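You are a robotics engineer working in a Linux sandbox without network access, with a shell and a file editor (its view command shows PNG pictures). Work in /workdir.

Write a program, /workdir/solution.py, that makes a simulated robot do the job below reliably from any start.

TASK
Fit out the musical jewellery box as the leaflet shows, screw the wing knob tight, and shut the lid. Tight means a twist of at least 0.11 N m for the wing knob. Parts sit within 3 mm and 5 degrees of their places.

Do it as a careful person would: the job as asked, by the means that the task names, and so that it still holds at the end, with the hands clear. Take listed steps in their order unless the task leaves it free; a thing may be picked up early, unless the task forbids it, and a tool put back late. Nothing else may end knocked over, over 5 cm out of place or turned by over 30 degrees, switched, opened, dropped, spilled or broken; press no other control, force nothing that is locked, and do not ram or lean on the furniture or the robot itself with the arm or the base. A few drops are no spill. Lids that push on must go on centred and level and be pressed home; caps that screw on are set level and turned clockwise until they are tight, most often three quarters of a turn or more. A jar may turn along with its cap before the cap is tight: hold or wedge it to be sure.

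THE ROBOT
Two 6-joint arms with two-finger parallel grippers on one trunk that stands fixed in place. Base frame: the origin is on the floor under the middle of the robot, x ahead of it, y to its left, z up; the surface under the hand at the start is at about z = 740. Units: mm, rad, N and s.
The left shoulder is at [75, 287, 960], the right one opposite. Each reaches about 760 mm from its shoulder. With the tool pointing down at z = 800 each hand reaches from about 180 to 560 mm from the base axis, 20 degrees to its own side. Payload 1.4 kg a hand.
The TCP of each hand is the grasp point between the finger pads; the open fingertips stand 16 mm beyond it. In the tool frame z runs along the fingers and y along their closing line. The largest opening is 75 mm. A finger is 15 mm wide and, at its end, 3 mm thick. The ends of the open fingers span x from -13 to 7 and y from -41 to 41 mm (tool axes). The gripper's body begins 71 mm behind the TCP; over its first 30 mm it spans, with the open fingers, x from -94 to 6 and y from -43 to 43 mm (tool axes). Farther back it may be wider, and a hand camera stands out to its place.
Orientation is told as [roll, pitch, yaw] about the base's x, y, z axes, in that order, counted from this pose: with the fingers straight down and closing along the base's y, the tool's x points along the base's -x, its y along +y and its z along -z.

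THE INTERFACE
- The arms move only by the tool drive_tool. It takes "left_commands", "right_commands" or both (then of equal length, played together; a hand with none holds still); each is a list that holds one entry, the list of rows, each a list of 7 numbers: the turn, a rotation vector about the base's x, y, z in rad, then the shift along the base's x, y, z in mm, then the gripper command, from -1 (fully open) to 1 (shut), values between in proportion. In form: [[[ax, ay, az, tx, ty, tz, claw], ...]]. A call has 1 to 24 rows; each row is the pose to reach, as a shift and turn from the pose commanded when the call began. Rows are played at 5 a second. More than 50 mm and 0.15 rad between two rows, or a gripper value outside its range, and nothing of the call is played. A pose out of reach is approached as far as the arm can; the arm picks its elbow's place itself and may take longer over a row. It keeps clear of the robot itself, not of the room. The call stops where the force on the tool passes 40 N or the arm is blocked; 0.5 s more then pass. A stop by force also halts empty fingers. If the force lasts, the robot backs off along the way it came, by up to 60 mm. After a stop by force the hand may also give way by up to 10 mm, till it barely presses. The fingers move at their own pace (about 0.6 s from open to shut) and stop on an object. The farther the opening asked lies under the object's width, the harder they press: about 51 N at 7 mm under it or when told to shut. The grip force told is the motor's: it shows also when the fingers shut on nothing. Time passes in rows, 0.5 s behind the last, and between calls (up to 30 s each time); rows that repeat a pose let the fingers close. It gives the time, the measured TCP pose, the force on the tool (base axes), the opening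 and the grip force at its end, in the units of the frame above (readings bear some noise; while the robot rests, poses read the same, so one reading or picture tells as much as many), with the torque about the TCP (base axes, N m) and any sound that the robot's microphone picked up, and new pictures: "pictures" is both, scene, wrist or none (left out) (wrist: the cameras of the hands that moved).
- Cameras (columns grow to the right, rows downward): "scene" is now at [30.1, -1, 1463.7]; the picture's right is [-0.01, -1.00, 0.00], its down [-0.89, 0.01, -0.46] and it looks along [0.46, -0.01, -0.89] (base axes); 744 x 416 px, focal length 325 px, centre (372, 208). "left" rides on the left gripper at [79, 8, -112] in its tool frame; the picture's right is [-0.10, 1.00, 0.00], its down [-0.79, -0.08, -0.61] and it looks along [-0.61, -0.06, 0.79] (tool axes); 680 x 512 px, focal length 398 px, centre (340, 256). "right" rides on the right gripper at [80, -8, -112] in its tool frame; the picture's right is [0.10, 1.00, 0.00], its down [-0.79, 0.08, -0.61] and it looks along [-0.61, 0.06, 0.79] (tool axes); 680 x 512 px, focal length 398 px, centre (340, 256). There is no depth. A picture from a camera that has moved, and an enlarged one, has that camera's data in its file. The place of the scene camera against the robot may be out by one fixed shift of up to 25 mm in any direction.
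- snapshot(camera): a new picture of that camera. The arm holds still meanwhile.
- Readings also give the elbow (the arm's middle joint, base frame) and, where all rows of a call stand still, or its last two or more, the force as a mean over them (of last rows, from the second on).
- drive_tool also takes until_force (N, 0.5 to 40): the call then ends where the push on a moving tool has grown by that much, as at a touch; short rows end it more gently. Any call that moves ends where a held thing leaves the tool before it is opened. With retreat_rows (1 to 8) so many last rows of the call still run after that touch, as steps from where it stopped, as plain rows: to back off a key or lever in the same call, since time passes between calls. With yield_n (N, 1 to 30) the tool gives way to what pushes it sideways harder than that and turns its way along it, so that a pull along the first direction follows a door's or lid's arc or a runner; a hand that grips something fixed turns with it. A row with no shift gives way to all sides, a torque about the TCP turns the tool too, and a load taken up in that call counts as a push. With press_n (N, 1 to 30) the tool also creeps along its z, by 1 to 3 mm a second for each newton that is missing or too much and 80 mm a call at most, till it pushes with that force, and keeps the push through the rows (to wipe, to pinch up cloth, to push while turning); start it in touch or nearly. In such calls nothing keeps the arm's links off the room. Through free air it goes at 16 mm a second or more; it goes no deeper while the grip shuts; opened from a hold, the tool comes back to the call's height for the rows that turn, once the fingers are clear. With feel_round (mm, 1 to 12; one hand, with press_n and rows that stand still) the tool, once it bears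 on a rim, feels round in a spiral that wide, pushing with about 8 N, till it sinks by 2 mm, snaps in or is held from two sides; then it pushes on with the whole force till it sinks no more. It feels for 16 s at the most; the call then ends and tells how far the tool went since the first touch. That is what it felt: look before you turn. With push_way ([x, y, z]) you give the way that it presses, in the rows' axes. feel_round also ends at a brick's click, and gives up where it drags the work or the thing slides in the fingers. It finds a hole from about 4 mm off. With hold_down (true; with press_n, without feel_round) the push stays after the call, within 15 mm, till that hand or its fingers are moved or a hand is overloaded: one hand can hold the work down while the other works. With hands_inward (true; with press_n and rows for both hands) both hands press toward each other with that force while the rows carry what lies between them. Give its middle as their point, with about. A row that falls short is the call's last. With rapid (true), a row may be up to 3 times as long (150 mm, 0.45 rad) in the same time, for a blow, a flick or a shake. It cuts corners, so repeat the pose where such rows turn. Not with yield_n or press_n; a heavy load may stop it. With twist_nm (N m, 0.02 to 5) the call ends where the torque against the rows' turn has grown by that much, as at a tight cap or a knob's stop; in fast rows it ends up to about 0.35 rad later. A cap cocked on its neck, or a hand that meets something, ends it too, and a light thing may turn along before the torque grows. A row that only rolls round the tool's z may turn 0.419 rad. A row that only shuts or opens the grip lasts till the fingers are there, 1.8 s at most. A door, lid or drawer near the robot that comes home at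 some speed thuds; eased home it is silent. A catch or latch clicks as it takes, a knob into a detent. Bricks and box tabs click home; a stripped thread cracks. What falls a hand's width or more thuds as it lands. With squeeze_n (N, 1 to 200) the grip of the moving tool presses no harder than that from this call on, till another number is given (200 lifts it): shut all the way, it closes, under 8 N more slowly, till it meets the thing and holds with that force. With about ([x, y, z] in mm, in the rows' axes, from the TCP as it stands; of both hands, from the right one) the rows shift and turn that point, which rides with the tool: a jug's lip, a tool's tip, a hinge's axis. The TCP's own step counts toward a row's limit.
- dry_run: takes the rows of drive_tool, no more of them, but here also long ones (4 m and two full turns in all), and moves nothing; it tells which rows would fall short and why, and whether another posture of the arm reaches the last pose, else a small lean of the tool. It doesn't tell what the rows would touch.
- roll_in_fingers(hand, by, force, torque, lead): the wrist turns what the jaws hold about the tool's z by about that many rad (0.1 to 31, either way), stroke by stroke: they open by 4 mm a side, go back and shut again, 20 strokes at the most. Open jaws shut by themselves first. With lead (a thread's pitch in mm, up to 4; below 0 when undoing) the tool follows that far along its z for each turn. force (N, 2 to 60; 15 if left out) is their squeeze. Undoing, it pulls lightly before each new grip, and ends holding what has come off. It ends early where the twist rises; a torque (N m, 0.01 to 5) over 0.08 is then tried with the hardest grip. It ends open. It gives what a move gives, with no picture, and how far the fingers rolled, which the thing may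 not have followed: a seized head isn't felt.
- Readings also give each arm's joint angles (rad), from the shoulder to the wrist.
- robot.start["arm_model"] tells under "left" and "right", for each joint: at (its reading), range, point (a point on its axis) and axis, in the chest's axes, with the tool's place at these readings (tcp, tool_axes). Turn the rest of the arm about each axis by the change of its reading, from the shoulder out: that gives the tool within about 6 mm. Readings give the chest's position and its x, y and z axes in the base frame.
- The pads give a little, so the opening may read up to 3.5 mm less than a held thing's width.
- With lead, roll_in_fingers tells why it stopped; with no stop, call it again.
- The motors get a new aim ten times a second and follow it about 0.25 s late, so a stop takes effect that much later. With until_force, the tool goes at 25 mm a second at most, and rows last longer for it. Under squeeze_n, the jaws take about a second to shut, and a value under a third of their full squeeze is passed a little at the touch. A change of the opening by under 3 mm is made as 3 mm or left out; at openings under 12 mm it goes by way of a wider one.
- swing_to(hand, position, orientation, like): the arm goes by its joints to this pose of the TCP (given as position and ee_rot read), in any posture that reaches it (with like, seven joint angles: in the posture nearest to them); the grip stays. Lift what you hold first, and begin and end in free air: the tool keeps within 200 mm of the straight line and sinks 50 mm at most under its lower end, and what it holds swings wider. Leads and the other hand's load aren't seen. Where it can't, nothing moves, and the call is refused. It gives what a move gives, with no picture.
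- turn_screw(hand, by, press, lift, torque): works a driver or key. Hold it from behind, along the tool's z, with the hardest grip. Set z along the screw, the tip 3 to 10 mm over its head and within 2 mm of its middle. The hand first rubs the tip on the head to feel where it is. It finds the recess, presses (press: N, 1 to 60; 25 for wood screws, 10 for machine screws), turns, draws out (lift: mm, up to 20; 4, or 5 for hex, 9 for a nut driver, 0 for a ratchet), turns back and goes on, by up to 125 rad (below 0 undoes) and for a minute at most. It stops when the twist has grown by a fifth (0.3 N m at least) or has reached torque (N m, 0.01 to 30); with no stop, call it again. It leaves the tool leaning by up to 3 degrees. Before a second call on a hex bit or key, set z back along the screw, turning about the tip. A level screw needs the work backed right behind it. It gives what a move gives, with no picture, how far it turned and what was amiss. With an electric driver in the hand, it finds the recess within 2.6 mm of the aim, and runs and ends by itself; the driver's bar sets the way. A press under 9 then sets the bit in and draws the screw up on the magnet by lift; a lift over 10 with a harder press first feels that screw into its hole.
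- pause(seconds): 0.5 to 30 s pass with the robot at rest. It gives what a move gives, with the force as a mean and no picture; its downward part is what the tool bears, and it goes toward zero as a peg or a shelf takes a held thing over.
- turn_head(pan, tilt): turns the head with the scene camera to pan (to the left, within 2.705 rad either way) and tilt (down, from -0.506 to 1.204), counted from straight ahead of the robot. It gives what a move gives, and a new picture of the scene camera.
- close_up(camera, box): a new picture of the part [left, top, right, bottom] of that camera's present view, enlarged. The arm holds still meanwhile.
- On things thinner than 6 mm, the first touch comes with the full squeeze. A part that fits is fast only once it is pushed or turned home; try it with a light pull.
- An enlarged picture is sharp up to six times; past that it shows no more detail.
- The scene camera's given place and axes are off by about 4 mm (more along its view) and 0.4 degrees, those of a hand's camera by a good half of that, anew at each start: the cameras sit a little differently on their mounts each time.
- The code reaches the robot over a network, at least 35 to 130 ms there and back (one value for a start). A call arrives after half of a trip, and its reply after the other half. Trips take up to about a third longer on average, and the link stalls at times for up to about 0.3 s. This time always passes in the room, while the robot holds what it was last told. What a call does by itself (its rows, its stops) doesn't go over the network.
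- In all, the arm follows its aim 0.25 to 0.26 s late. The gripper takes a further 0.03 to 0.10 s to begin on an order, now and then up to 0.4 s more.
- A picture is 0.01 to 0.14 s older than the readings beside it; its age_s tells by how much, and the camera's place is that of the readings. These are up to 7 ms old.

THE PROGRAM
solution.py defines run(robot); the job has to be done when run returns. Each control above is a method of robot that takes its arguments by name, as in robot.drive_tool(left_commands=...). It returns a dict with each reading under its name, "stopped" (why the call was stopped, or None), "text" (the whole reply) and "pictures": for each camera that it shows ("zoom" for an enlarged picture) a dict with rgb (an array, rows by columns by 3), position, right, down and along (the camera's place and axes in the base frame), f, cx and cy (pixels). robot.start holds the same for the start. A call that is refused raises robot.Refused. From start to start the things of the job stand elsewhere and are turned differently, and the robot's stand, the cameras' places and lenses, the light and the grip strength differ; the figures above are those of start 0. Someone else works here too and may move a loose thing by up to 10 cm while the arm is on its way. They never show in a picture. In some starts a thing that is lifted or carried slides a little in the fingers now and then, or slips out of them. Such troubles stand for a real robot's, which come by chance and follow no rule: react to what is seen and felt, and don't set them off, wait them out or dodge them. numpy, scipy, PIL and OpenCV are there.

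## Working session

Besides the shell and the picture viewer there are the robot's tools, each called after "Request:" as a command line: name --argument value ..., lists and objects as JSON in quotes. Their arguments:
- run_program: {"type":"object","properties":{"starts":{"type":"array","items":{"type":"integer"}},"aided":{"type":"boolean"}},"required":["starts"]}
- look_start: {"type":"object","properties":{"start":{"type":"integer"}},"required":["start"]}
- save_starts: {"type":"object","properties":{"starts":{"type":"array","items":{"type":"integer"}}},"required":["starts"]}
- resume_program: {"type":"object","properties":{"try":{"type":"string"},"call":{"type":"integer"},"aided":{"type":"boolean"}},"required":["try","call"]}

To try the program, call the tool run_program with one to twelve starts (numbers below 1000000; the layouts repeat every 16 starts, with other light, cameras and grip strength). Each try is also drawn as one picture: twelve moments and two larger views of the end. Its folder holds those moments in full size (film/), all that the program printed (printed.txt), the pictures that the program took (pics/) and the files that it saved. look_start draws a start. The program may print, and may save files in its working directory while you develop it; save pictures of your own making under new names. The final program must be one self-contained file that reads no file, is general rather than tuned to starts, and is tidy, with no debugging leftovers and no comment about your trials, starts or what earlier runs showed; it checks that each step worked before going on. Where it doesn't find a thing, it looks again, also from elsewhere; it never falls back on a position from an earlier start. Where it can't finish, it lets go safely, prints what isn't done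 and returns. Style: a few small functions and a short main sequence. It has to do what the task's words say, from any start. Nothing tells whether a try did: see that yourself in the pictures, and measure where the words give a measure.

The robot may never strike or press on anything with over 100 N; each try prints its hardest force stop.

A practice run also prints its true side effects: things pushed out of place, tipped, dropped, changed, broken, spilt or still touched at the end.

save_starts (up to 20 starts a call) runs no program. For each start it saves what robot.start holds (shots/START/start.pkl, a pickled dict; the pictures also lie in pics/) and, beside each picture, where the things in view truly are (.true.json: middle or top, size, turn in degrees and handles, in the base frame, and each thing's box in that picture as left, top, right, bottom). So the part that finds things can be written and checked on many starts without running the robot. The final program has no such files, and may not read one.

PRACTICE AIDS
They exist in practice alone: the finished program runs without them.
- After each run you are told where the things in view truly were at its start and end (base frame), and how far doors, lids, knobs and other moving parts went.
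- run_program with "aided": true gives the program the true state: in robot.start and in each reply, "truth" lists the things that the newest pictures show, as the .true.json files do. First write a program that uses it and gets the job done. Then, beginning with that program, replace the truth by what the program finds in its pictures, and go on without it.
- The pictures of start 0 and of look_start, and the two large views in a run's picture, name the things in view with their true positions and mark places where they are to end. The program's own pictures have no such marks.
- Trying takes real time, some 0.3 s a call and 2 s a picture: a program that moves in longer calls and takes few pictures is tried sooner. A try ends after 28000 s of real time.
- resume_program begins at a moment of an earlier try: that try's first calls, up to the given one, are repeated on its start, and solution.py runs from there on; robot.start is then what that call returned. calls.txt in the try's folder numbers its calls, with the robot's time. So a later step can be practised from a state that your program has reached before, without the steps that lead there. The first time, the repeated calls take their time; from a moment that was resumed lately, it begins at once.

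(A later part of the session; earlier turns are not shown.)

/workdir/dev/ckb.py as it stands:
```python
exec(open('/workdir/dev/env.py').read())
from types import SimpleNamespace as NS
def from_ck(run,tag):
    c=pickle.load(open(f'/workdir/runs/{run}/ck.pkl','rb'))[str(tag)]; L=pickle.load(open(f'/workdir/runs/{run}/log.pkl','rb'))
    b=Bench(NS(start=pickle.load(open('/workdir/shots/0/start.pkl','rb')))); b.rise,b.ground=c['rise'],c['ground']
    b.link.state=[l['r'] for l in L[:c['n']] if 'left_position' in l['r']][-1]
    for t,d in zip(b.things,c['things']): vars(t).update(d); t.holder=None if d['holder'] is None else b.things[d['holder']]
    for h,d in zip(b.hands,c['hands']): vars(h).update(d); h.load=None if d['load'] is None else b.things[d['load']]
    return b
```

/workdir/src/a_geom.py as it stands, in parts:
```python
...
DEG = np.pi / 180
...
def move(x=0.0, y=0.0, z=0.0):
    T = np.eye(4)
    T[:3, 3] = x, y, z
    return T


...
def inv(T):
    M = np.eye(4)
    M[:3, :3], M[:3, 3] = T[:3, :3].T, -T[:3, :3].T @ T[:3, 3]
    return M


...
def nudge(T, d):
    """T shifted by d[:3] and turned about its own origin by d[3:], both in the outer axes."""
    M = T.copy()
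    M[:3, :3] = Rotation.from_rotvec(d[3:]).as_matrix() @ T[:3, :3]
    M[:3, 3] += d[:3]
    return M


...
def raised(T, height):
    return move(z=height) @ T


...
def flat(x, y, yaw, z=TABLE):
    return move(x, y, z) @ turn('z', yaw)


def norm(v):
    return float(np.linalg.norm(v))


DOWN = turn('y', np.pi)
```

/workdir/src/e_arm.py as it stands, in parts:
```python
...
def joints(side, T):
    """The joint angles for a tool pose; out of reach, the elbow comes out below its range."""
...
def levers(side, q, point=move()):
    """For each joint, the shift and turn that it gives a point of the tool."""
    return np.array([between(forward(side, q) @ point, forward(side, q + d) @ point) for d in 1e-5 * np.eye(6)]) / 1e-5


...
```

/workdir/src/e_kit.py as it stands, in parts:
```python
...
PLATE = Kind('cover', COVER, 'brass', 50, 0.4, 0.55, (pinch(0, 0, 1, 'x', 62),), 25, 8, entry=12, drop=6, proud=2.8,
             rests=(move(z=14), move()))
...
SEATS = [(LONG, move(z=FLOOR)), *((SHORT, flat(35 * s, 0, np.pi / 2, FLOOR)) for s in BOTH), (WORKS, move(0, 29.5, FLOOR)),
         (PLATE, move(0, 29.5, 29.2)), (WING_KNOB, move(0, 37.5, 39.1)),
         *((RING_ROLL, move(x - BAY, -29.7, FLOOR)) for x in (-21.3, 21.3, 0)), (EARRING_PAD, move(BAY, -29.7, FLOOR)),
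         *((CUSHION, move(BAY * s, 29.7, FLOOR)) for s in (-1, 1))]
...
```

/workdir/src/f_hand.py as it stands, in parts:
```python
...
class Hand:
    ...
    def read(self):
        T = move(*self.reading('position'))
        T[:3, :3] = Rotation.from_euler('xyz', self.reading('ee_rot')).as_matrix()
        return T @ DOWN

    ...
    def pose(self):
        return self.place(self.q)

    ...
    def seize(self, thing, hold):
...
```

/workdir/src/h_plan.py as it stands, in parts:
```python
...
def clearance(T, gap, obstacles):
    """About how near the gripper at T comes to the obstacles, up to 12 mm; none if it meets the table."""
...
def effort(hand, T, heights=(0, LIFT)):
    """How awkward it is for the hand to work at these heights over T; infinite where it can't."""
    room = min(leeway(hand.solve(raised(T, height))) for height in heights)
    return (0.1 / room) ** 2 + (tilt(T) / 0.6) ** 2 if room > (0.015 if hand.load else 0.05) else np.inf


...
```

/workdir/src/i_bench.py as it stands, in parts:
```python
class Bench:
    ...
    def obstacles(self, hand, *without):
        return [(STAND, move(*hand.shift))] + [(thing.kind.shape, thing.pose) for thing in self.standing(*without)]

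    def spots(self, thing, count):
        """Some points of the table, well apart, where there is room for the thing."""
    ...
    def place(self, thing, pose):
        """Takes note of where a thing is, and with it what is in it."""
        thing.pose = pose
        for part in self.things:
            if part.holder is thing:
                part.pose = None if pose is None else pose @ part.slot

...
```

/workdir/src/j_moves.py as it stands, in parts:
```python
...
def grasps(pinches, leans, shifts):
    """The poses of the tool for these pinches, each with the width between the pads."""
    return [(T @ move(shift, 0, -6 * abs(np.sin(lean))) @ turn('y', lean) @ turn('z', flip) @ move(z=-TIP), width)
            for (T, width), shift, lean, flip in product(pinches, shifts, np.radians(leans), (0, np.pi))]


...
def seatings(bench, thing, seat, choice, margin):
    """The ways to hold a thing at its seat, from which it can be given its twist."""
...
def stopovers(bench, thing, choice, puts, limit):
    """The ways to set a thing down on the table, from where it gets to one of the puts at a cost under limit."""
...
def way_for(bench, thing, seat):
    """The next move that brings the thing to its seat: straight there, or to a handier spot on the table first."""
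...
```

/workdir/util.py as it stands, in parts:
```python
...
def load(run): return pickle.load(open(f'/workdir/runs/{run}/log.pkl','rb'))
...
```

```bash
cd /workdir; cat dev/env.py; grep -n "STEP\|TROUBLE\|way\|STOPPED" runs/046_start67/notes.txt | head -70 | cut -c1-200
```

```text
import glob
for f in sorted(glob.glob('/workdir/src/*.py'))+['/workdir/dev/tools.py']: exec(compile(open(f).read(),f,'exec'))
2:0 0s STEP fit the long divider
6:24 50s way long divider 4.58 [('right', 30, 5.1, 25.1, 0), ('right', 30, 5.1, 21.1, 0)]
12:40 75s way long divider 3.12 [('right', False, 5.1, 0, 0), ('right', 30, 5.1, 21.1, 0)]
27:60 104s STEP fit the short divider
28:60 104s way short divider 1.65 [('right', 10, 5.1, 25.1, 0), ('right', 10, 5.1, 21.1, 0)]
33:75 127s way short divider 1.07 [('right', False, 5.1, 0, 0), ('right', 10, 5.1, 21.1, 0)]
49:98 160s STEP fit the short divider
50:98 160s way short divider 2.59 [('right', 20, 5.1, 25.1, 0), ('right', 20, 5.1, 21.1, 0)]
55:115 185s way short divider 1.77 [('right', False, 5.1, 0, 0), ('right', 19, 5.1, 21.1, 0)]
70:137 216s STEP fit the movement
71:137 216s way movement 3.49 [('right', 10, 26, 46, 0), ('right', 10, 26, 42, 0)]
75:149 239s STOPPED stopped in row 8 (right hand): the held thing left the tool; the commanded pose is now the measured one
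76:150 239s TROUBLE a move was cut short: stopped in row 8 (right hand): the held thing left the tool; the commanded pose is now the measured one
81:175 291s way movement 2.02 [('right', 10, 26, 46, 0), ('right', 10, 26, 42, 0)]
86:188 312s way movement 1.37 [('right', False, 26, 0, 0), ('right', 10, 26, 42, 0)]
101:206 342s STEP fit the cover
102:206 342s way cover 3.77 [('left', 0, 62, 75, 0), ('left', 0, 62, 75, 0)]
107:224 377s way cover inf None
108:224 377s way cover inf None
109:224 377s way cover inf None
110:224 377s TROUBLE no hand can move the cover
113:227 394s way cover inf None
114:227 394s way cover inf None
115:227 394s way cover inf None
116:227 394s TROUBLE no hand can move the cover
119:230 411s way cover inf None
120:230 411s way cover inf None
121:230 411s way cover inf None
122:230 411s TROUBLE no hand can move the cover
125:233 431s STOPPED stopped in row 6 (left hand): the held thing left the tool; the commanded pose is now the measured one
126:234 431s TROUBLE a move was cut short: stopped in row 6 (left hand): the held thing left the tool; the commanded pose is now the measured one
133:266 491s way cover inf None
134:266 491s way cover inf None
135:266 491s way cover 3.76 [('right', 20, 62, 75, 0), ('right', 20, 62, 75, 3)]
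139:287 533s TROUBLE the fingers missed the cover
144:311 581s way cover inf None
145:311 581s way cover inf None
146:311 581s way cover 6.25 [('right', 20, 62, 75, 0), ('right', 20, 62, 75, 3)]
150:332 632s TROUBLE the fingers missed the cover
```

```bash
cd /workdir; cat src/l_lid.py
```

```text
# ---------------------------------------------------------------- the lid

BALANCE = 73 * DEG  # the lid falls shut from below this angle and open from above it
OVERLAP = 24  # how far the fingers that carry the lid reach past its edge
BACK = 55  # how far a hand draws back to be clear of the lid


def lifting(spot, lean, flip):
    """The pose and the gap, for each angle of the lid, of fingers that hold it by a wall."""
    way = turn('x', lean) @ turn('z', np.pi / 2) if abs(spot[0]) > 100 else turn('y', lean)
    return lambda angle: (lid_at(angle) @ move(*spot, 9) @ way @ turn('z', flip) @ move(z=8 - TIP), 22)


def carrying(top, spot, swings, leans, flip):
    """The same for open fingers that carry an edge of the lid between them and at last slide out from under it."""
    def at(angle):
        swing, lean = (np.interp(angle, (0.2, top), ends[::-1]) for ends in (swings, leans))
        tipped = np.clip((BALANCE - angle) / (12 * DEG), 0, 1)
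        gap = min(75, 33 * np.cos(lean) + (OVERLAP + 33 * abs(np.sin(lean))) * abs(np.tan(lean)) + 12)
        inset = 1 / max(np.sin(swing) / (112 - abs(spot[0])), np.cos(swing) / (134.45 + spot[1]))
        edge = (move(*spot, 33 * (1 - tipped)) @ turn('z', np.sign(spot[0]) * swing)
                @ move(y=-inset) @ turn('x', -np.pi / 2 - lean))
        across = np.interp(tipped, (0, 1), (gap / 2 - 4 - OVERLAP * max(0, np.tan(lean)), -gap / 2))
        overlap = min(OVERLAP, (16 - spot[1]) * angle - 3)
        return lid_at(angle) @ edge @ move(0, across, overlap - TIP) @ turn('z', flip), gap
    return at


def lift_tracks():
    spots = [*product((-108.5, 108.5), (-55, -75, -100, -115)), *product((-92, -45, 0, 45, 92), [-131])]
    return [(40 / -spot[1], lifting(spot, lean, flip))
            for spot, lean, flip in product(spots, np.radians(range(-60, 61, 6)), (0, np.pi))]


def fork_tracks(top):
    choices = {(96, 118.5): (0, 20, 40, 55, 70, 85, 100), (96, 85): (45, 57, 70, 85, 100), (96, 60): (68, 90, 110),
               (45, 118.5): (0, 22, 45)}
    edges = [((x * s, -y), swings) for s in BOTH for (x, y), choice in choices.items()
             for swings in product(np.radians(choice), repeat=2) if abs(swings[0] - swings[1]) < 50 * DEG]
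    return [(100 / -spot[1] + abs(swings[0] - swings[1]) + abs(leans[0]) + leans[1] + 0.7 * (np.cos(flip) * spot[0] < 0),
             carrying(top, spot, swings, leans, flip))
            for (spot, swings), leans, flip in product(edges, np.radians([*product((-38, -24, -5, 18), (28, 42))]), (0, np.pi))]


def workable(bench, box, tracks, top, end):
    """The handiest tracks, each with its cost and hand, that keep clear of everything from the angle top to end."""
    def stances(track, count):
        T, gap = track(top)
        return [(T @ move(z=-BACK), gap, top)] + [(*track(angle), angle) for angle in np.linspace(top, end, count)]

    def cost(hand, poses):
        return (0.2 / max(min(leeway(hand.solve(box @ T)) for T, _, _ in poses), 0.01)) ** 2

    def clear(hand, poses):
        things = bench.obstacles(hand, bench.box, *bench.contents()) + [(BOX, box), (CONTENTS, box)]
        return cost(hand, poses) < 12 and all(
            clearance(box @ T, gap, things[:2]) > 6 and clearance(box @ T, gap, things[2:]) > 0.5
            and clearance(box @ T, gap + 8, [(LID, box @ lid_at(angle))]) > 2 for T, gap, angle in poses)

    rated = sorted(((extra + cost(hand, poses), hand, track) for extra, track in tracks for poses in [stances(track, 4)]
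                    for hand in bench.hands), key=lambda way: way[0])
    return [way for hand in bench.hands for way in islice(
        (way for way in rated if way[1] is hand and way[0] < 12 and clear(hand, stances(way[2], 2 + int(5 * abs(top - end))))), 100)]


def lid_plan(bench, box):
    """How one hand raises the lid and the other takes it over: the cost, the angle for that, and each hand with its track."""
    best = [np.inf]
    for top in np.radians((98, 112, 126, 140, 152, 162)):
        lifts = workable(bench, box, lift_tracks(), top, np.pi)
        forks = workable(bench, box, fork_tracks(top), top, 0.04) if lifts else []
        arms = [[(*way, skeleton(way[1], [box @ way[2](top)[0] @ move(z=-back) for back in (0, BACK)])) for way in ways]
                for ways in (lifts, forks)]
        for (a, lifter, lift, one), (b, carrier, fork, other) in product(*arms):
            room = (cdist(one[:, :3], other[:, :3]) - one[:, 3:] - other[:, 3]).min() if lifter is not carrier else 0
            if room > 22 and (cost := a + b + 2 * top + (35 / room) ** 2) < best[0]:
                best = cost, top, lifter, lift, carrier, fork
    note('lid plan', box[:2, 3].round(), best[0], best[1:] and (round(best[1] / DEG), best[2].side))
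    return best


def fit_lid(bench, view, angles, spread, reach, variants=((0,) * 6,)):
    """The pose of the box, the support and the angle of the lid that fit a view best, from these first guesses."""
    view.blockers += [(CONTENTS, bench.box.pose, 0)]
    fits = [(*locate(view, with_lid(angle), bench.box.pose, spread, reach, variants), angle) for angle in angles]
    for step in np.radians((4, 2, 1)):
        T, _, angle = max(fits, key=lambda fit: fit[1])
        fits += [(*refine([view], with_lid(near), T, spread, (6, 4, 3, 2, 2), bench.box.pose)[:2], near)
                 for near in np.clip((angle - step, angle + step), 0, np.pi)]
    return max(fits, key=lambda fit: fit[1])


def watch_lid(bench, *angles):
    """Sees from the head where the box stands; gives the angle of its lid, which is near one of these."""
    view = head_view(bench.link, apply(bench.box.pose, np.vstack([with_lid(angle).corners for angle in angles])))
    view.pose = raised(view.pose, bench.rise)
    view.blockers = [(gripper(round(hand.gap)), hand.pose, 8) for hand in bench.hands]
    T, support, angle = fit_lid(bench, view, angles, (20, 20, 1, 0.003, 0.003, 0.1), 35,
                                [(0, 0, 0, 0, 0, yaw) for yaw in (-0.1, 0, 0.1)])
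    note('head lid', support, angle / DEG, between(bench.box.pose, T))
    if support < 0.35:
        raise Trouble('the lid is not to be seen')
    bench.place(bench.box, flat(*T[:2, 3], heading(T)))
    bench.box.kind = replace(JEWEL_BOX, shape=with_lid(angle))
    return angle


def sight_lid(bench, hand, angle, reach):
    """Mends the hand's pose by a look at the box with its lid near that angle; false if the box isn't seen."""
    view, other = hand.look(), bench.other(hand)
    view.pose = hand.pose @ hand.mount
    view.blockers = [(gripper(round(other.gap)), other.pose, 0)]
    T, support, angle = fit_lid(bench, view, [angle], reach * np.array([0.8, 0.8, 0.8, 0.002, 0.002, 0.002]), reach)
    note('lid', support, angle / DEG, between(bench.box.pose, T))
    if support > 0.45:
        hand.correct(bench.box.pose @ inv(T) @ hand.pose)
    return support > 0.45


def swing_lid(bench, hand, track, start, end, step, lift):
    """Takes the hand along its track, bearing so many N of the lid's weight."""
    angles = np.linspace(start, end, int(abs(end - start) / step) + 2)[1:]
    hand.follow([hand.solve(bench.box.pose @ track(angle)[0]) for angle in angles], -lift)


def pinch_lid(bench, hand, track):
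    """Takes the open lid by a wall."""
    T, gap = track(np.pi)
    hand.grip(gap)
    bench.reach(hand, bench.box.pose @ T)
    for height, reach in ((55, 25), (28, 5)):
        hand.glide(raised(bench.box.pose @ T, height))
        bench.sight(hand, bench.box, reach)
    hand.glide(bench.box.pose @ T, 5)
    hand.settle(bench.box.pose @ T, 1.5)
    hand.slacken()
    hand.grip(0, 30)
    note('lid grip', hand.gap, hand.reading('finger_force'))
    if not 4.5 < hand.gap < 10:
        raise Trouble('the fingers missed the lid')


def fork_lid(bench, hand, track, angle):
    """Puts open fingers round the edge of the lid that the other hand holds up."""
    T, gap = track(angle)
    T = bench.box.pose @ T
    hand.grip(75)
    bench.go(hand, T @ move(z=-BACK))
    hand.glide(T @ move(z=10 - BACK), 6)
    if not sight_lid(bench, hand, angle, 20):
        raise Trouble('the raised lid is not to be seen')
    hand.glide(T @ move(z=20 - BACK), 5)
    hand.glide(T, 5)
    hand.grip(gap)


def lower_lid(bench, hand, track, top):
    stops = [top, *(angle for angle in np.radians((135, 118, 100, 85, 70, 58, 42, 32, 22, 12)) if angle < top - 4 * DEG)]
    for start, end in pairwise(stops):
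        hand.grip(track(start)[1])
        swing_lid(bench, hand, track, start, end, 2.5 * DEG, 1.0 * (end < BALANCE))
        if 35 * DEG < end < 45 * DEG:
            sight_lid(bench, hand, end, 8)
            tell(bench, None)
    hand.settle(bench.box.pose @ track(stops[-1])[0], 1.5)
    tell(bench, None)
    for start, end in pairwise(np.radians((12, 8, 4, 0))):
        swing_lid(bench, hand, track, start, end, 0.6 * DEG, 1)
        tell(bench, None)
    hand.glide(hand.pose @ move(z=-30), 6)


def pass_lid_down(bench, top, lifter, lift, carrier, fork):
    """One hand raises the lid, and the other takes it over and lets it down."""
    pinch_lid(bench, lifter, lift)
    try:
        swing_lid(bench, lifter, lift, np.pi, top, 3 * DEG, 2.5)
        tell(bench, None)
        angle = watch_lid(bench, *top + np.radians((-8, 0, 8, 16)))
        if lifter.gap < 4.5 or abs(angle - top) > 20 * DEG:
            raise Trouble('the lid has slipped')
        fork_lid(bench, carrier, fork, angle)
    except Trouble:
        back_off(carrier)
        bench.park(carrier)
        if lifter.gap > 4.5:
            swing_lid(bench, lifter, lift, top, np.pi, 3 * DEG, 2.5)
        raise
    tell(bench, None)
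    lifter.slacken()
    lifter.grip(24)
    lifter.glide(lifter.pose @ move(z=-BACK), 6)
    bench.park(lifter)
    lower_lid(bench, carrier, fork, angle)
    bench.box.kind = replace(JEWEL_BOX, shape=with_lid(0))


def lid_angle(bench):
    bench.park(*bench.hands)
    return watch_lid(bench, 0, 10 * DEG, np.pi)


def nearer_places(bench):
    """Poses to which the open box can be drawn toward the robot, along one of its sides."""
    box = bench.box.pose
    way = min((s * box[:3, k] for k in (0, 1) for s in BOTH), key=lambda axis: axis[0])
    others = np.vstack([apply(t.pose, t.kind.shape.points) for t in bench.standing(bench.box, *bench.contents())])
    return list(takewhile(lambda T: T[0, 3] > 360 and OPEN_BOX.distance(apply(inv(T), others[others[:, 0] < box[0, 3] + 100])) > 5,
                          (move(*way * distance) @ box for distance in (28, 60, 90, 120, 150))))


def draw_box(bench, goal):
    """Slides the box to the goal by its lid."""
    ways = [(cost + effort(hand, goal @ track(np.pi)[0]), hand, track)
            for cost, hand, track in workable(bench, bench.box.pose, lift_tracks(), 170 * DEG, np.pi)]
    cost, hand, track = min(ways, key=lambda way: way[0], default=(np.inf, None, None))
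    if cost == np.inf:
        raise Trouble('the box cannot be drawn nearer')
    pinch_lid(bench, hand, track)
    bench.home = bench.box.pose if bench.home is None else bench.home
    hand.glide(raised(goal @ track(np.pi)[0], 2), 4)
    bench.place(bench.box, goal)
    let_go(hand, 24)


def shut(bench):
    """Shuts the lid; a box that stands too far off for that is first drawn nearer."""
    while lid_angle(bench) > np.pi / 2:
        plan, goal = lid_plan(bench, bench.box.pose), None
        bound = plan[0] - 2.5
        for T in nearer_places(bench):
            if bound > 8 and (cost := lid_plan(bench, T)[0]) < bound:
                bound, goal = cost - 1.5, T
        if goal is not None:
            draw_box(bench, goal)
        elif plan[0] < np.inf:
            pass_lid_down(bench, *plan[1:])
            break
        else:
            raise Trouble('no hands can shut the lid')
    if lid_angle(bench) > 2.5 * DEG:
        raise Trouble('the lid is not shut')


def push_back(bench):
    """Pushes the shut box back to where it stood, if it was drawn nearer."""
    for _ in range(4):
        away = np.zeros(2) if bench.home is None else apply(inv(bench.box.pose), bench.home[:3, 3])[:2]
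        if norm(away) < 35:
            return
        quarter = round(np.arctan2(away[1], away[0]) * 2 / np.pi)
        face = bench.box.pose @ turn('z', quarter * np.pi / 2) @ move((-120, -75)[quarter % 2], 0, 22)
        ways = [(hand, [face @ move(along) @ turn('y', -lean) @ turn('z', roll) @ DOWN @ move(z=-TIP)
                        for along in (-20, abs(away).max() - 12)])
                for hand, lean, roll in product(bench.hands, np.radians((20, 30)), np.radians((-90, 90)))]
        hand, (start, end) = min(ways, key=lambda way: sum(
            effort(way[0], T) + 100 * (clearance(T, 12, bench.obstacles(way[0])[:2]) < 8) for T in way[1]))
        hand.grip(12)
        bench.reach(hand, start)
        hand.glide(start)
        hand.glide(end, 5)
        bench.place(bench.box, move(*between(start, end)[:3] - 20 * face[:3, 0]) @ bench.box.pose)
        hand.glide(move(*-20 * face[:3, 0]) @ end)
        hand.glide(raised(hand.pose, LIFT))
        lid_angle(bench)
    raise Trouble('the box does not go back')
```

```bash
cd /workdir; cat > /tmp/k.py <<'E'
exec(open('/workdir/dev/ckb.py').read())
b=from_ck('046_start67',4); th=next(t for t in b.things if t.kind is PLATE); seat=SEATS[4][1]
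pick,meet,put=way_for(b,th,seat); h=pick.hand
print(put.place[:3,3], put.rise, put.cost, pick.cost, th.pose[:3,3])
h.load,h.grasped,h.width=th,inv(pick.grasp),62; h.held=nudge(h.grasped,np.array([.9,-.1,-1.2,-.4*DEG,.2*DEG,.4*DEG]))
print(h.held.round(2))
plain = grasps(PLATE.pinches, range(-50, 51, 10), [0])
taken=[(inv(h.held),62)]
puts=seatings(b,th,seat,plain+taken,0.5); print(len(puts),[(p.hand.side,round(p.cost,1)) for p in puts[:5]])
st=list(stopovers(b,th,taken,puts,np.inf)); print(len(st), b.spots(th,5))
for (x,y) in b.spots(th,5):
  for yaw in np.radians(range(0,360,90)):
    T=flat(x,y,yaw)@inv(h.held); print(x,y,round(effort(h,T),1),[clearance(raised(T,r),75,b.obstacles(h,th)) for r in range(5)])
E
python3 /tmp/k.py; sed -n 103,107p runs/046_start67/notes.txt
```

```text
[340.  20. 740.] 0 3.5324216486514275 0.2373811756028718 [423.75 153.07 754.37]
[[-0.01  1.   -0.    0.9 ]
 [ 1.    0.01 -0.01 -0.1 ]
 [-0.01 -0.   -1.   15.5 ]
 [ 0.    0.    0.    1.  ]]
9 [('right', np.float64(1.1)), ('right', np.float64(1.3)), ('right', np.float64(1.6)), ('right', np.float64(2.1)), ('right', np.float64(3.4))]
0 [array([340.,  20.]), array([ 420., -360.]), array([ 400., -460.]), array([ 500., -460.])]
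340.0 20.0 0.0 [0, 0, 12, 12, 12]
340.0 20.0 0.0 [0, 0, 12, 12, 12]
340.0 20.0 inf [0, 0, 12, 12, 12]
340.0 20.0 inf [0, 0, 12, 12, 12]
420.0 -360.0 inf [0, 0, 12, 12, 12]
420.0 -360.0 inf [0, 0, 12, 12, 12]
420.0 -360.0 inf [0, 0, 12, 12, 12]
420.0 -360.0 inf [0, 0, 12, 12, 12]
400.0 -460.0 inf [0, 0, 12, 12, 12]
400.0 -460.0 inf [0, 0, 12, 12, 12]
400.0 -460.0 inf [0, 0, 12, 12, 12]
400.0 -460.0 inf [0, 0, 12, 12, 12]
500.0 -460.0 inf [0, 0, 12, 12, 12]
500.0 -460.0 inf [0, 0, 12, 12, 12]
500.0 -460.0 inf [0, 0, 12, 12, 12]
500.0 -460.0 inf [0, 0, 12, 12, 12]
212 363s sight cover 0.75 [1.1 -0.1 -3.2 -0.0 0.5 0.2]
214 365s sight cover 0.83 [0.3 0.4 -0.6 0.1 -0.1 -0.0]
221 373s seize 61.40 62
224 377s held 0.80 [0.9 -0.1 -1.2 -0.4 0.2 0.4]
224 377s way cover inf None
```

```bash
cd /workdir; cat > dev/dp.py <<'E'
import sys,glob,re
for f in sorted(sum([glob.glob(f'/workdir/runs/{a}*/notes.txt') for a in sys.argv[1:]],[])):
    step=None; line=''
    for l in open(f):
        w=l.split()
        if len(w)>2 and w[2]=='STEP':
            if line: print(line)
            step=' '.join(w[5:]); line=f.split('/')[-2][:3]+'_'+f.split('/')[-2][9:]+' '+step[:1]+' ' if 'divider' in step else ''
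        elif line and len(w)>2:
            n=re.findall(r'-?\d+\.\d+',l)
            if w[2]=='peck': line+=' pk(%s,%s|%s,%s,%s f%s)'%(n[0],n[1],n[6],n[7],n[8],n[12][:-1])
            elif w[2]=='down': line+=' dn%s'%n[-4]
            elif w[2]=='proud': line+=' pr%s'%n[0][:-1]
            elif w[2]=='TROUBLE': line+=' T!'
            elif w[2]=='TRUTH' and 'divider' in l: line+=' z'+re.findall(r'\[(.*?)\]',l)[0].split()[-1]
    if line: print(line)
E
python3 dev/dp.py 042 045 046 | cut -c1-260
```

```text
042_36 l  pk(4.4,-1.6|0.9,-0.1,1.1 f1.2) pk(2.6,-1.6|-2.0,0.1,-6.0 f1.7) dn2.8 dn-0.5 pr-0.4 z19.
042_36 s  pk(3.3,-2.3|-0.9,1.0,-1.5 f3.6) pk(2.3,-1.4|-0.4,0.2,-1.4 f3.3) pk(1.8,-1.5|0.2,-0.7,-2.1 f2.3) pk(2.8,-2.2|-0.4,-0.3,-1.4 f4.2) pk(1.4,-1.3|-1.0,-0.5,-3.9 f1.5) dn2.0 pr0.6 z19.
042_36 s  pk(1.7,-0.7|-1.1,0.2,-3.1 f2.5) pk(3.9,-1.7|-1.2,0.2,-2.9 f2.4) pk(2.2,-1.2|0.0,-0.3,-5.9 f0.5) dn2.2 pr0.4 z19.
042_38 l  pk(2.5,-2.3|-0.5,-0.2,0.2 f2.4) pk(2.4,-0.9|0.8,-0.8,1.2 f3.9) pk(2.0,-1.9|-0.0,1.1,-3.8 f0.9) dn2.6 dn0.2 pr-0.4 z19.
042_38 s  pk(3.7,1.4|-0.6,0.4,-8.7 f0.8) dn1.2 pr0.1 z19.
042_38 s  T! T! T! T! T! T!
042_43 l  pk(-2.3,1.0|-3.7,1.1,-1.6 f1.1) pk(1.6,-0.5|-1.4,2.3,-8.2 f1.7) dn0.4 pr-0.0 z19.
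042_43 s  pk(-0.9,-2.1|-3.2,-0.7,-3.8 f1.7) dn-0.3 pr0.6 z19.
042_43 s  pk(2.5,-1.7|1.2,-1.3,0.6 f4.2) pk(2.1,-1.5|0.3,-0.5,0.6 f3.5) pk(2.6,-1.7|-0.2,-1.2,-2.4 f1.7) pk(2.0,-1.7|-1.8,0.8,-2.4 f3.6) pk(1.7,-0.7|-1.1,1.0,-2.4 f2.5) pk(1.3,-0.6|-0.8,1.0,-2.3 f2.7) pk(1.9,-1.0|-1.4,0.4,-2.7 f5.3) pk(2.6,-0.7|0.5,-0.1,-2.6 f
042_47 l  pk(3.3,0.4|0.5,-0.5,1.0 f4.5) pk(2.8,0.4|-0.3,-0.2,-6.0 f1.6) dn1.9 pr-0.1 z19.
042_47 s  pk(3.3,1.8|2.9,0.9,1.1 f4.2) pk(2.3,1.0|1.5,0.4,0.4 f5.4) pk(2.4,1.4|-1.1,-0.8,-7.9 f1.3) dn-0.1 pr1.6 z19.
042_47 s  pk(2.0,-1.3|-0.0,-0.0,-2.0 f3.2) pk(1.5,-1.4|-1.2,1.1,-5.5 f0.9) dn1.5 pr0.6 z19.
045_52 l  pk(3.9,-1.7|0.8,-0.3,0.1 f2.9) pk(2.2,-0.8|-1.3,0.8,-4.9 f0.5) dn0.8 pr-0.4 z19.
045_52 s  pk(3.4,-2.4|-0.7,0.9,-2.0 f4.5) pk(1.7,-1.3|-0.2,0.5,-2.0 f3.0) pk(2.0,-1.3|1.0,-0.6,-3.9 f2.3) dn1.4 pr0.6 z19.
045_52 s  pk(2.5,-3.5|-1.5,-2.7,0.1 f4.6) pk(2.0,-0.7|-1.1,0.6,-2.3 f3.4) pk(1.8,-1.6|0.8,-0.5,-5.8 f0.8) dn1.3 pr0.3 z19.
045_54 l  pk(3.4,-3.6|-0.1,-2.3,1.3 f3.8) pk(1.3,1.4|-0.7,2.2,1.9 f4.0) pk(1.4,-0.8|-0.3,0.1,0.1 f3.2) pk(1.4,-1.4|0.2,0.2,1.6 f2.7) pk(1.5,-1.7|1.2,-0.4,-0.2 f3.7) pk(1.2,-2.5|0.8,-1.5,1.2 f3.0) pk(1.2,-1.3|0.3,-0.2,0.9 f2.4) pk(0.5,-0.7|-0.8,0.3,-1.4 f2.6) p
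045_54 s  pk(3.3,1.5|-1.3,-0.7,-8.7 f0.9) dn1.1 pr0.8 z19.
045_54 s  pk(3.5,-1.9|-0.7,-0.5,-2.5 f2.6) pk(1.7,-0.9|-0.4,0.6,-5.7 f1.0) dn4.2 dn-0.6 pr0.1 z19.
045_59 l  pk(2.7,-0.9|-0.4,0.7,-5.8 f0.7) dn0.4 pr-0.3 z19.
045_59 s  pk(1.3,-1.8|0.3,-0.2,0.5 f3.8) pk(1.0,-0.8|-0.2,0.6,0.0 f3.2) pk(1.8,-2.2|-0.4,-0.4,-0.2 f1.9) pk(1.4,-1.2|0.2,0.1,-0.6 f3.2) pk(1.9,-2.7|-0.2,-0.2,-0.8 f1.9) pk(1.0,0.1|-0.1,1.0,0.1 f2.9) pk(1.0,-1.1|-0.7,-0.2,-0.5 f2.5) pk(1.0,-1.3|-1.1,0.3,-1.4 f2
045_59 s  pk(2.0,-1.3|-0.0,-0.6,-1.4 f3.2) pk(2.1,-1.8|0.3,-0.6,-0.3 f2.1) pk(1.9,-1.4|-0.1,-0.0,-2.2 f2.4) pk(1.6,-1.6|-0.8,-0.1,-2.6 f1.8) pk(3.0,-0.7|-0.9,1.8,-3.7 f1.7) dn2.2 pr1.1 z19.
045_63 l  pk(3.1,0.9|-0.0,-0.0,-6.7 f1.7) dn1.9 pr-0.0 z19.
045_63 s  pk(3.3,1.8|-0.8,0.3,-7.1 f1.4) dn0.2 pr0.7 z19.
045_63 s  pk(2.5,-1.4|-0.4,0.6,0.7 f3.0) pk(0.8,-1.4|-0.7,-0.2,0.3 f2.7) pk(2.0,-2.2|-1.1,0.6,-3.6 f2.3) dn0.3 pr0.4 z19.
046_64 l  pk(3.1,-2.4|-0.5,1.4,-8.3 f1.0) dn2.1 pr-0.5 z19.
046_64 s  pk(4.4,2.8|1.0,0.7,1.1 f5.4) pk(2.4,1.6|-0.5,0.6,-1.4 f5.0) pk(3.3,1.3|1.5,-0.4,-8.7 f1.0) dn1.2 pr0.2 z19.
046_64 s  pk(3.1,-2.9|-0.5,-1.2,1.9 f4.2) pk(2.3,-1.2|0.2,1.6,-5.9 f1.3) dn2.3 pr0.7 z19.
046_65 l  pk(6.2,2.6|-1.0,-1.1,-9.7 f1.5) dn0.1 pr-0.5 z19.
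046_65 s  pk(5.8,1.9|-1.5,0.1,-9.8 f1.6) dn-0.1 pr0.2 z19.
046_65 s  pk(5.4,2.9|-0.8,-0.3,-3.7 f5.0) dn10.7 dn10.4 pr1.0 z33.
046_67 l  pk(5.5,0.7|-1.7,-0.0,-11.7 f0.8) dn-1.0 pr-0.2 z19.
046_67 s  pk(6.8,1.6|-1.2,0.3,-6.1 f6.0) dn3.7 dn3.5 pr1.5 z26.
046_67 s  pk(3.8,2.0|-0.3,-0.4,-10.6 f2.7) dn-0.1 pr0.8 z19.
046_69 l  pk(5.1,3.5|-1.3,-0.5,-7.3 f3.7) dn11.6 dn11.3 pr9.6 z32. pr-0.1 z32.
046_69 s  pk(5.0,1.1|2.3,0.4,5.2 f10.5) pk(4.9,1.3|2.6,0.8,5.3 f10.1) pk(3.8,1.3|3.2,1.8,5.3 f10.9) pk(3.3,1.1|1.9,1.5,3.6 f8.8) pk(3.3,1.5|1.6,1.0,3.0 f9.6) pk(4.7,1.4|1.6,0.2,4.6 f10.6) pk(3.0,0.9|2.3,0.2,2.4 f8.3) pk(4.1,1.3|1.8,1.8,3.2 f9.4) pk(3.6,1.4|1.7
046_69 s  pk(5.1,2.9|-0.1,-0.2,-2.9 f6.3) pk(3.3,2.2|-1.2,-0.7,-3.3 f6.9) pk(4.3,2.6|0.4,0.2,-3.2 f6.6) pk(3.7,1.9|-2.9,-2.1,-10.1 f1.4) dn9.8 dn9.5 pr0.0 z19.
046_72 l  pk(1.0,-2.6|-0.2,-0.7,0.7 f4.8) pk(1.1,-2.5|-1.8,3.2,-9.4 f0.4) dn1.0 pr0.1 z19.
046_72 s  pk(2.5,-4.8|-1.0,1.3,-8.7 f1.2) dn1.4 pr0.7 z19.
046_72 s  pk(3.2,-5.0|-1.1,1.6,-9.4 f0.0) dn-0.5 pr0.4 z19.
046_77 l  pk(5.6,4.3|-2.6,-1.1,-10.5 f1.0) dn0.0 pr-0.4 z19.
046_77 s  pk(5.7,2.9|-0.3,-0.0,-3.5 f8.6) pk(5.8,2.4|-1.1,-0.5,-3.5 f8.8) dn8.8 dn8.6 pr2.1 z33.
046_77 s  pk(5.0,2.9|-0.7,-0.7,-4.7 f5.2) dn8.3 dn7.8 pr1.3 z33.
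```

```bash
cd /workdir; cat > /tmp/lag.py <<'E'
exec(open('/workdir/dev/env.py').read())
import re,sys
def rd(r,side):
    T = move(*r[side+'_position']); T[:3, :3] = Rotation.from_euler('xyz', r[side+'_ee_rot']).as_matrix(); return T@DOWN
for run in sorted(glob.glob('/workdir/runs/046*')):
    L=pickle.load(open(run+'/log.pkl','rb')); step=''
    for l in open(run+'/notes.txt'):
        w=l.split()
        if len(w)>2 and w[2]=='STEP': step=' '.join(w[5:])
        if len(w)>2 and w[2]=='peck' and 'divider' in step:
            i=int(w[0])-1; c=L[i]; side='left' if 'left_commands' in c['kw'] else 'right'; rows=c['kw'][side+'_commands'][0]
            q0=joints(side,rd(L[i-1]['r'],side)); q1=joints(side,rd(c['r'],side))
            # first row = 0.4 swing, last=1.0
            P0=np.array(rows[0][3:6]);P1=np.array(rows[-1][3:6]); lv=levers(side,q0)[1]
            sw=norm(P1-P0)/norm(lv[:3])/0.6
            n=re.findall(r'-?\d+\.\d+',l)
            if run.endswith('69') and 'short' in step and float(n[8])>0: continue
            print(run[-2:],step[0],'r%.0f'%-lv[2],'swing %.3f lag %.3f'%(sw,sw-(q1-q0)[1]),'dq',((q1-q0)*1000).round(0),'depth',n[8],'F',c['r'][side+'_contact_force'],'T',c['r'][side+'_torque'])
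E
python3 /tmp/lag.py
```

```text
64 l r502 swing 0.060 lag 0.021 dq [-0. 39. -4. -3.  1. -3.] depth -8.3 F [-1.4, 1.6, 1.0] T [0.01, 0.02, 0.06]
64 s r392 swing 0.073 lag 0.046 dq [-0. 27. -2. -0.  0. -0.] depth 1.1 F [-3.1, -2.5, 5.4] T [0.01, -0.28, 0.05]
64 s r391 swing 0.061 lag 0.040 dq [ 1. 21. -2. -0.  0. -1.] depth -1.4 F [-4.0, -1.3, 5.0] T [-0.02, -0.36, 0.05]
64 s r390 swing 0.063 lag 0.022 dq [ -0.  41.  -2. -17.   3.   2.] depth -8.7 F [-1.5, -1.5, 1.0] T [-0.02, 0.02, 0.0]
64 s r458 swing 0.065 lag 0.045 dq [ 2. 21. -1.  1.  1.  2.] depth 1.9 F [-4.9, 4.2, 4.2] T [0.0, 0.08, 0.01]
64 s r457 swing 0.053 lag 0.029 dq [ 0. 24.  1. -6.  5.  2.] depth -5.9 F [0.7, 0.8, 1.3] T [0.02, 0.06, 0.02]
65 l r356 swing 0.086 lag 0.023 dq [ -1.  63.  -1. -12.  -1.  -1.] depth -9.7 F [-1.0, -0.6, 1.5] T [-0.02, 0.01, -0.03]
65 s r315 swing 0.081 lag 0.024 dq [  2.  58.  -2. -11.   1.  -1.] depth -9.8 F [-1.2, -0.5, 1.6] T [-0.01, 0.01, 0.04]
65 s r346 swing 0.084 lag 0.040 dq [-1. 45. -1. -4. -2.  0.] depth -3.7 F [-3.4, -0.4, 5.0] T [-0.03, -0.37, 0.05]
67 l r288 swing 0.087 lag 0.017 dq [ -0.  70.  -0. -23.  -3.  -1.] depth -11.7 F [-0.6, 0.7, 0.8] T [-0.03, 0.01, -0.05]
67 s r258 swing 0.094 lag 0.034 dq [ 1. 61. -3. -7. -1.  5.] depth -6.1 F [-2.3, -1.2, 6.0] T [-0.02, -0.45, -0.06]
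67 s r278 swing 0.075 lag 0.015 dq [ -0.  60.  -2. -21.  -0.   1.] depth -10.6 F [-0.3, -0.7, 2.7] T [-0.01, -0.03, 0.0]
69 l r316 swing 0.088 lag 0.030 dq [ 3. 58. -3. -7.  5.  1.] depth -7.3 F [-3.0, 0.1, 3.7] T [-0.27, -0.07, -0.05]
69 s r332 swing 0.074 lag 0.024 dq [  1.  50.  -3. -18.  -0.   3.] depth -10.7 F [-1.0, -0.3, 1.1] T [0.0, 0.05, -0.02]
69 s r300 swing 0.083 lag 0.044 dq [-1. 39. -1. -3. -1. -0.] depth -2.9 F [-2.9, 0.2, 6.3] T [0.1, -0.54, 0.02]
69 s r300 swing 0.074 lag 0.040 dq [-1. 34. -5.  4.  0. -1.] depth -3.3 F [-3.7, -2.9, 6.9] T [0.1, -0.6, -0.02]
69 s r299 swing 0.077 lag 0.043 dq [ 0. 34. -1. -5.  1. -0.] depth -3.2 F [-3.4, -1.8, 6.6] T [0.15, -0.55, -0.02]
69 s r299 swing 0.075 lag 0.022 dq [-1. 52. -2. -7.  0.  0.] depth -10.1 F [-0.7, -0.2, 1.4] T [0.0, 0.08, 0.0]
72 l r400 swing 0.059 lag 0.047 dq [-0. 12. -0.  1. -0. -0.] depth 0.7 F [-2.4, 2.4, 4.8] T [-0.32, -0.19, 0.06]
72 l r401 swing 0.061 lag 0.023 dq [-0. 38.  0. -3.  2. -0.] depth -9.4 F [-0.4, 0.7, 0.4] T [0.05, 0.0, -0.01]
72 s r439 swing 0.072 lag 0.025 dq [ 0. 47.  1. -8.  1.  1.] depth -8.7 F [-1.7, 1.0, 1.2] T [0.0, -0.02, 0.03]
72 s r362 swing 0.080 lag 0.025 dq [  1.  55.   2. -12.   3.   1.] depth -9.4 F [-0.9, 0.8, 0.0] T [0.04, -0.02, -0.02]
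77 l r267 swing 0.097 lag 0.020 dq [  1.  77.   1. -19.  -3.  -1.] depth -10.5 F [-1.1, -0.3, 1.0] T [-0.01, 0.0, 0.02]
77 s r231 swing 0.097 lag 0.043 dq [-2. 54. -4. -6. -2. -3.] depth -3.5 F [-3.6, -0.9, 8.6] T [-0.05, -0.6, 0.04]
77 s r231 swing 0.095 lag 0.041 dq [ 1. 54. -7.  1.  2.  2.] depth -3.5 F [-4.3, -0.7, 8.8] T [0.0, -0.76, -0.02]
77 s r271 swing 0.089 lag 0.033 dq [-1. 56. -8. -1. -3. -1.] depth -4.7 F [-2.3, -0.8, 5.2] T [0.01, -0.41, 0.06]
```

```bash
cd /workdir; for s in 65 67 69 77; do echo == $s; awk '/STEP/{d=($0~/divider/)} d' runs/046_start$s/notes.txt | grep -A7 "down 3" | grep -v peck | cut -c1-170 | grep "held\|slid\|release\|TRUTH\|inspect\|down"; done
```

```text
== 65
128 191s down 3 [-1.2 -0.1 10.4 -0.0 0.2 0.1]
130 192s held 0.68 [2.7 0.3 0.3 0.2 -3.0 -0.5]
130 192s release [-1.8 1.1 10.9 0.4 -2.7 1.1]
135 199s inspect short divider 0.74 [-0.2 1.4 1.0 1.3 0.0 0.6]
136 199s TRUTH short divider [-36.    1.3  33. ] 0 {'tilt': 14, 'foot_top_z': [746.0, 800.0]}
== 67
90 152s down 3 [0.2 0.5 3.5 0.1 0.1 0.0]
92 153s held 0.83 [-0.4 0.4 -0.5 0.5 0.2 -0.4]
92 153s release [-0.8 -0.1 3.1 0.1 0.2 0.4]
97 160s inspect short divider 0.81 [0.2 0.4 1.3 1.6 0.2 0.2]
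98 160s TRUTH short divider [36.1  0.1 26. ] 0 {'tilt': 4, 'foot_top_z': [750.0, 783.0]}
== 69
52 95s down 3 [-0.4 1.2 11.3 -0.0 -0.0 0.1]
54 96s held 0.71 [0.4 0.0 -0.5 0.6 2.6 0.3]
54 96s release [-0.6 1.9 11.6 -2.9 -0.5 -0.1]
59 103s inspect long divider 0.80 [-1.3 2.7 5.0 -2.7 0.6 0.0]
60 103s TRUTH long divider [ 0.  0. 32.] 0 {'tilt': 7, 'foot_top_z': [746.0, 798.0]}
297 411s down 3 [-1.5 -0.7 9.5 -0.3 0.6 0.0]
299 411s held 0.69 [0.7 0.2 -0.1 0.3 -0.8 -0.4]
299 411s release [-2.6 -0.5 9.5 -0.2 0.2 0.3]
304 418s inspect short divider 0.91 [-0.3 0.3 -0.7 1.2 0.9 0.0]
305 418s TRUTH short divider [-34.7  -1.   19. ] 0 {'tilt': 0, 'foot_top_z': [746.0, 772.0]}
== 77
94 154s down 3 [0.9 -0.5 8.6 -0.1 0.2 -0.1]
96 155s held 0.79 [1.9 0.3 0.2 0.5 -2.7 -0.8]
96 155s release [-0.7 0.1 9.6 -0.0 -2.5 0.7]
101 162s inspect short divider 0.77 [0.7 0.5 1.7 1.5 0.4 0.3]
102 162s TRUTH short divider [35.   2.4 33. ] -1 {'tilt': 14, 'foot_top_z': [746.0, 800.0]}
132 206s down 3 [-0.6 -0.0 7.8 -0.0 -0.1 0.1]
134 206s held 0.74 [1.7 0.4 0.2 0.3 -2.3 -0.9]
134 206s release [-2.1 0.8 9.3 0.3 -1.4 1.4]
139 214s inspect short divider 0.76 [0.1 1.3 1.2 1.6 -0.0 0.8]
140 214s TRUTH short divider [-36.    1.6  33. ] 0 {'tilt': 14, 'foot_top_z': [746.0, 800.0]}
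```

```bash
cd /workdir; for f in runs/0[234]*/notes.txt; do n=$(grep -c "STOPPED.*left the tool" $f); m=$(grep -c " seize " $f); sl=$(grep -c " slid " $f); echo -n "$(basename $(dirname $f) | sed s/start//):$n/$m/$sl "; done; echo; grep -h -B3 "STOPPED.*left the tool" runs/04*/notes.txt | cut -c1-110 | head -60
```

```text
020_1:0/7/0 020_7:0/1/0 021_0:1/4/0 021_1:0/8/0 022_1:0/0/0 023_1:0/0/0 024_1:0/0/0 026_0:0/0/0 026_4:0/0/0 026_6:0/0/0 026_8:0/0/0 027_0:0/0/0 027_4:0/0/0 028_0:0/0/0 028_4:0/0/0 029_0:0/0/0 029_1:0/0/0 029_12:0/0/0 029_13:0/0/0 029_14:0/0/0 029_15:0/0/0 029_2:0/0/0 029_3:0/0/0 030_1:1/17/0 030_2:1/16/0 030_7:4/13/0 030_9:1/11/0 031_9:1/5/0 032_2:0/0/0 033_2:0/0/0 034_7:0/0/0 035_1:0/0/0 035_6:0/0/0 035_8:0/0/0 036_1:0/0/0 037_8:0/0/0 038_0:0/0/0 038_4:0/0/0 038_6:0/0/0 038_8:0/0/0 039_20:0/8/0 039_22:0/2/0 039_27:0/8/0 039_31:1/7/0 042_36:0/8/0 042_38:0/2/0 042_43:4/7/0 042_47:0/6/0 043_43:1/5/0 044_43:0/2/0 045_52:0/13/8 045_54:0/11/1 045_59:0/9/1 045_63:0/11/0 046_64:0/9/6 046_65:4/14/3 046_67:2/8/2 046_69:0/12/0 046_72:0/7/3 046_77:0/6/0 
480 710s stroke [0.01, 0.0, 0.04, 0.09, 0.05, 0.05, 0.06, 0.02]
484 717s sight box 0.61 [-1.0 1.6 -0.1 0.0 0.0 0.2]
484 717s inspect wing knob 0.70 [-0.1 0.1 -0.1 -0.5 -0.0 47.6]
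487 726s STOPPED stopped in row 5 (right hand): the held thing left the tool; the commanded pose is now the me
--
692 1076s stroke [0.03, 0.01, 0.05, 0.03, 0.06, 0.05, 0.06, 0.06]
696 1083s sight box 0.57 [-0.1 0.6 0.1 0.0 0.1 -0.1]
696 1083s inspect wing knob 0.69 [0.0 0.9 0.2 -0.4 -0.1 49.4]
699 1091s STOPPED stopped in row 4 (right hand): the held thing left the tool; the commanded pose is now the m
--
735 1148s stroke [0.0, 0.04, 0.06, 0.06, 0.03, 0.02, 0.06, 0.05]
739 1156s sight box 0.59 [0.1 -0.1 0.2 -0.2 -0.1 0.0]
739 1156s inspect wing knob 0.19 [-2.6 -0.9 1.3 -0.3 -1.3 -12.0]
742 1164s STOPPED stopped in row 3 (right hand): the held thing left the tool; the commanded pose is now the m
--
782 1232s stroke [0.04, 0.06, 0.03, 0.04, 0.04, 0.08, 0.04, 0.07]
786 1239s sight box 0.57 [-0.4 0.6 0.4 0.1 0.0 -0.0]
786 1239s inspect wing knob 0.18 [-1.1 1.2 3.4 -0.2 0.2 -15.8]
789 1247s STOPPED stopped in row 5 (right hand): the held thing left the tool; the commanded pose is now the m
--
298 950s SPY yaw [(' knob', [1.1, 37.3], -19.0, [774.0, 800.0])]
301 956s sight box 0.60 [0.1 -0.3 -0.2 -0.0 -0.0 0.1]
301 956s inspect wing knob 0.59 [0.0 0.1 -0.9 -0.2 0.1 -0.5]
312 974s STOPPED stopped in row 3 (right hand): the held thing left the tool; the commanded pose is now the me
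--
559 871s SPY yaw [(' knob', [0.3, 37.0], 125.0, [774.0, 799.0])]
562 877s sight box 0.61 [0.3 0.2 -0.2 0.1 -0.0 0.1]
562 877s inspect wing knob 0.56 [0.2 0.1 -0.2 0.1 -0.7 2.2]
563 882s STOPPED stopped in row 1 (right hand): the held thing left the tool; the commanded pose is now the me
--
568 885s SPY yaw [(' knob', [-0.7, 38.0], 107.0, [774.0, 799.0])]
570 887s sight box 0.60 [-0.8 0.6 0.0 0.1 0.0 -0.5]
570 887s inspect wing knob 0.58 [0.3 0.2 -0.3 -0.3 -0.4 -17.5]
574 896s STOPPED stopped in row 3 (right hand): the held thing left the tool; the commanded pose is now the me
578 902s STOPPED stopped in row 3 (right hand): the held thing left the tool; the commanded pose is now the me
--
597 928s SPY yaw [(' knob', [0.7, 38.0], 52.0, [774.0, 799.0])]
599 932s sight box 0.63 [0.3 -0.5 -0.0 -0.2 -0.1 -0.0]
599 932s inspect wing knob 0.59 [-0.3 0.5 -0.3 0.6 1.1 -1.9]
603 942s STOPPED stopped in row 3 (right hand): the held thing left the tool; the commanded pose is now the me
--
142 228s sight movement 0.65 [-4.2 -0.5 0.6 -0.5 0.5 0.3]
144 230s sight movement 0.62 [-0.3 -0.1 0.3 -0.0 -0.1 0.0]
148 236s seize 24.80 26
149 239s STOPPED stopped in row 8 (right hand): the held thing left the tool; the commanded pose is now the me
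--
230 411s TROUBLE no hand can move the cover
231 411s TRUTH lid [] [([352.0, -190.0, 757.0], -87.0)]
233 428s held 0.79 [0.8 -0.1 -1.0 -0.3 0.2 0.4]
233 431s STOPPED stopped in row 6 (left hand): the held thing left the tool; the commanded pose is now the mea
```

```bash
cd /workdir; cat > /tmp/sl.py <<'E'
import glob,pickle,re
for f in sorted(glob.glob('/workdir/runs/0[234]*/notes.txt')):
    step=''; seize=None
    try: L=pickle.load(open(f.replace('notes.txt','log.pkl'),'rb'))
    except Exception: continue
    for l in open(f):
        w=l.split()
        if len(w)>2 and w[2]=='STEP': step=' '.join(w[3:])
        if len(w)>2 and w[2]=='seize': seize=int(w[0]),w[1]
        if 'STOPPED' in l and 'left the tool' in l and seize and int(w[0])-seize[0]<14 and int(w[0])<len(L):
            i=int(w[0]); side='left' if 'left hand' in l else 'right'
            print(f.split('/')[-2],step,'seize',seize,'slip',w[:2],L[seize[0]-1]['r'][side+'_position'],'->',L[i]['r'][side+'_position'],L[i]['r'].get('sound'))
E
python3 /tmp/sl.py; grep -h " slid " runs/04[56]*/notes.txt | cut -c1-100
```

```text
021_start0  seize (158, '249s') slip ['159', '253s'] [429.5, -300.1, 769.0] -> [429.1, -299.4, 830.1] None
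030_start9 fit the movement seize (214, '365s') slip ['215', '369s'] [490.9, -306.4, 769.8] -> [489.4, -306.4, 812.6] None
031_start9 fit the movement seize (92, '321s') slip ['93', '324s'] [490.9, -304.8, 769.1] -> [487.6, -305.4, 807.6] None
039_start31 fit the cover seize (341, '494s') slip ['342', '498s'] [341.0, -45.8, 758.9] -> [341.1, -45.6, 826.1] None
046_start67 fit the movement seize (148, '236s') slip ['149', '239s'] [433.8, -479.1, 768.9] -> [435.8, -479.1, 834.3] None
046_start67 fit the cover seize (221, '373s') slip ['233', '431s'] [416.8, 149.9, 767.5] -> [387.3, 128.5, 848.4] None
259 367s slid 0.47 0.57 [-4.2 -0.4 -0.2 -0.2 12.1 0.4]
348 562s slid 0.29 0.48 [-1.1 -11.9 -1.0 19.3 -1.3 -3.6]
350 573s slid 0.26 0.28 [5.5 0.2 1.2 0.1 2.1 -0.8]
359 587s slid 0.28 0.28 [5.5 -0.5 1.1 -0.2 1.8 -0.6]
363 602s slid 0.18 0.32 [10.2 -0.1 2.9 0.4 17.5 1.6]
366 605s slid 0.26 0.29 [9.5 0.0 3.2 0.2 15.1 1.2]
368 614s slid 0.26 0.26 [4.9 0.4 1.2 0.8 1.8 -1.0]
377 628s slid 0.27 0.27 [4.8 -0.4 0.6 -0.1 0.9 -0.3]
597 879s slid 0.47 0.88 [-3.1 -0.2 4.9 0.2 1.0 -0.1]
41 74s slid 0.50 0.55 [3.7 -0.3 -4.7 2.0 1.6 -1.6]
216 339s slid 0.48 0.48 [1.2 -0.0 -1.2 0.2 2.4 0.9]
355 608s slid 0.45 0.46 [3.7 -0.0 0.3 0.4 0.3 0.1]
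376 644s slid 0.47 0.65 [-6.7 0.4 -4.7 -0.6 2.1 -0.8]
639 944s slid 0.49 0.55 [8.1 -0.3 2.9 -0.2 -1.6 -0.2]
675 994s slid 0.45 0.56 [9.5 0.1 2.5 -0.4 4.4 0.3]
706 1035s slid 0.38 0.49 [10.5 0.0 1.5 -0.2 5.1 -0.5]
740 1189s slid 0.27 0.54 [-1.8 -0.4 -12.4 -0.1 12.9 -0.1]
743 1195s slid 0.28 0.62 [3.9 -0.0 8.1 0.1 -12.6 0.3]
761 1229s slid 0.43 0.54 [-0.1 0.5 -3.0 0.3 2.6 0.3]
40 75s slid 0.47 0.50 [-2.7 0.1 -2.8 0.1 5.0 -0.5]
238 433s slid 0.02 0.05 [-4.3 -0.1 -3.4 -0.3 -0.1 0.5]
152 250s slid 0.27 0.62 [0.3 4.1 6.2 -11.4 -0.2 -1.0]
697 1755s slid 0.49 0.50 [0.8 -0.0 1.1 0.0 -0.6 0.1]
706 1767s slid 0.48 0.48 [1.0 -0.0 0.8 0.0 -0.8 0.2]
```

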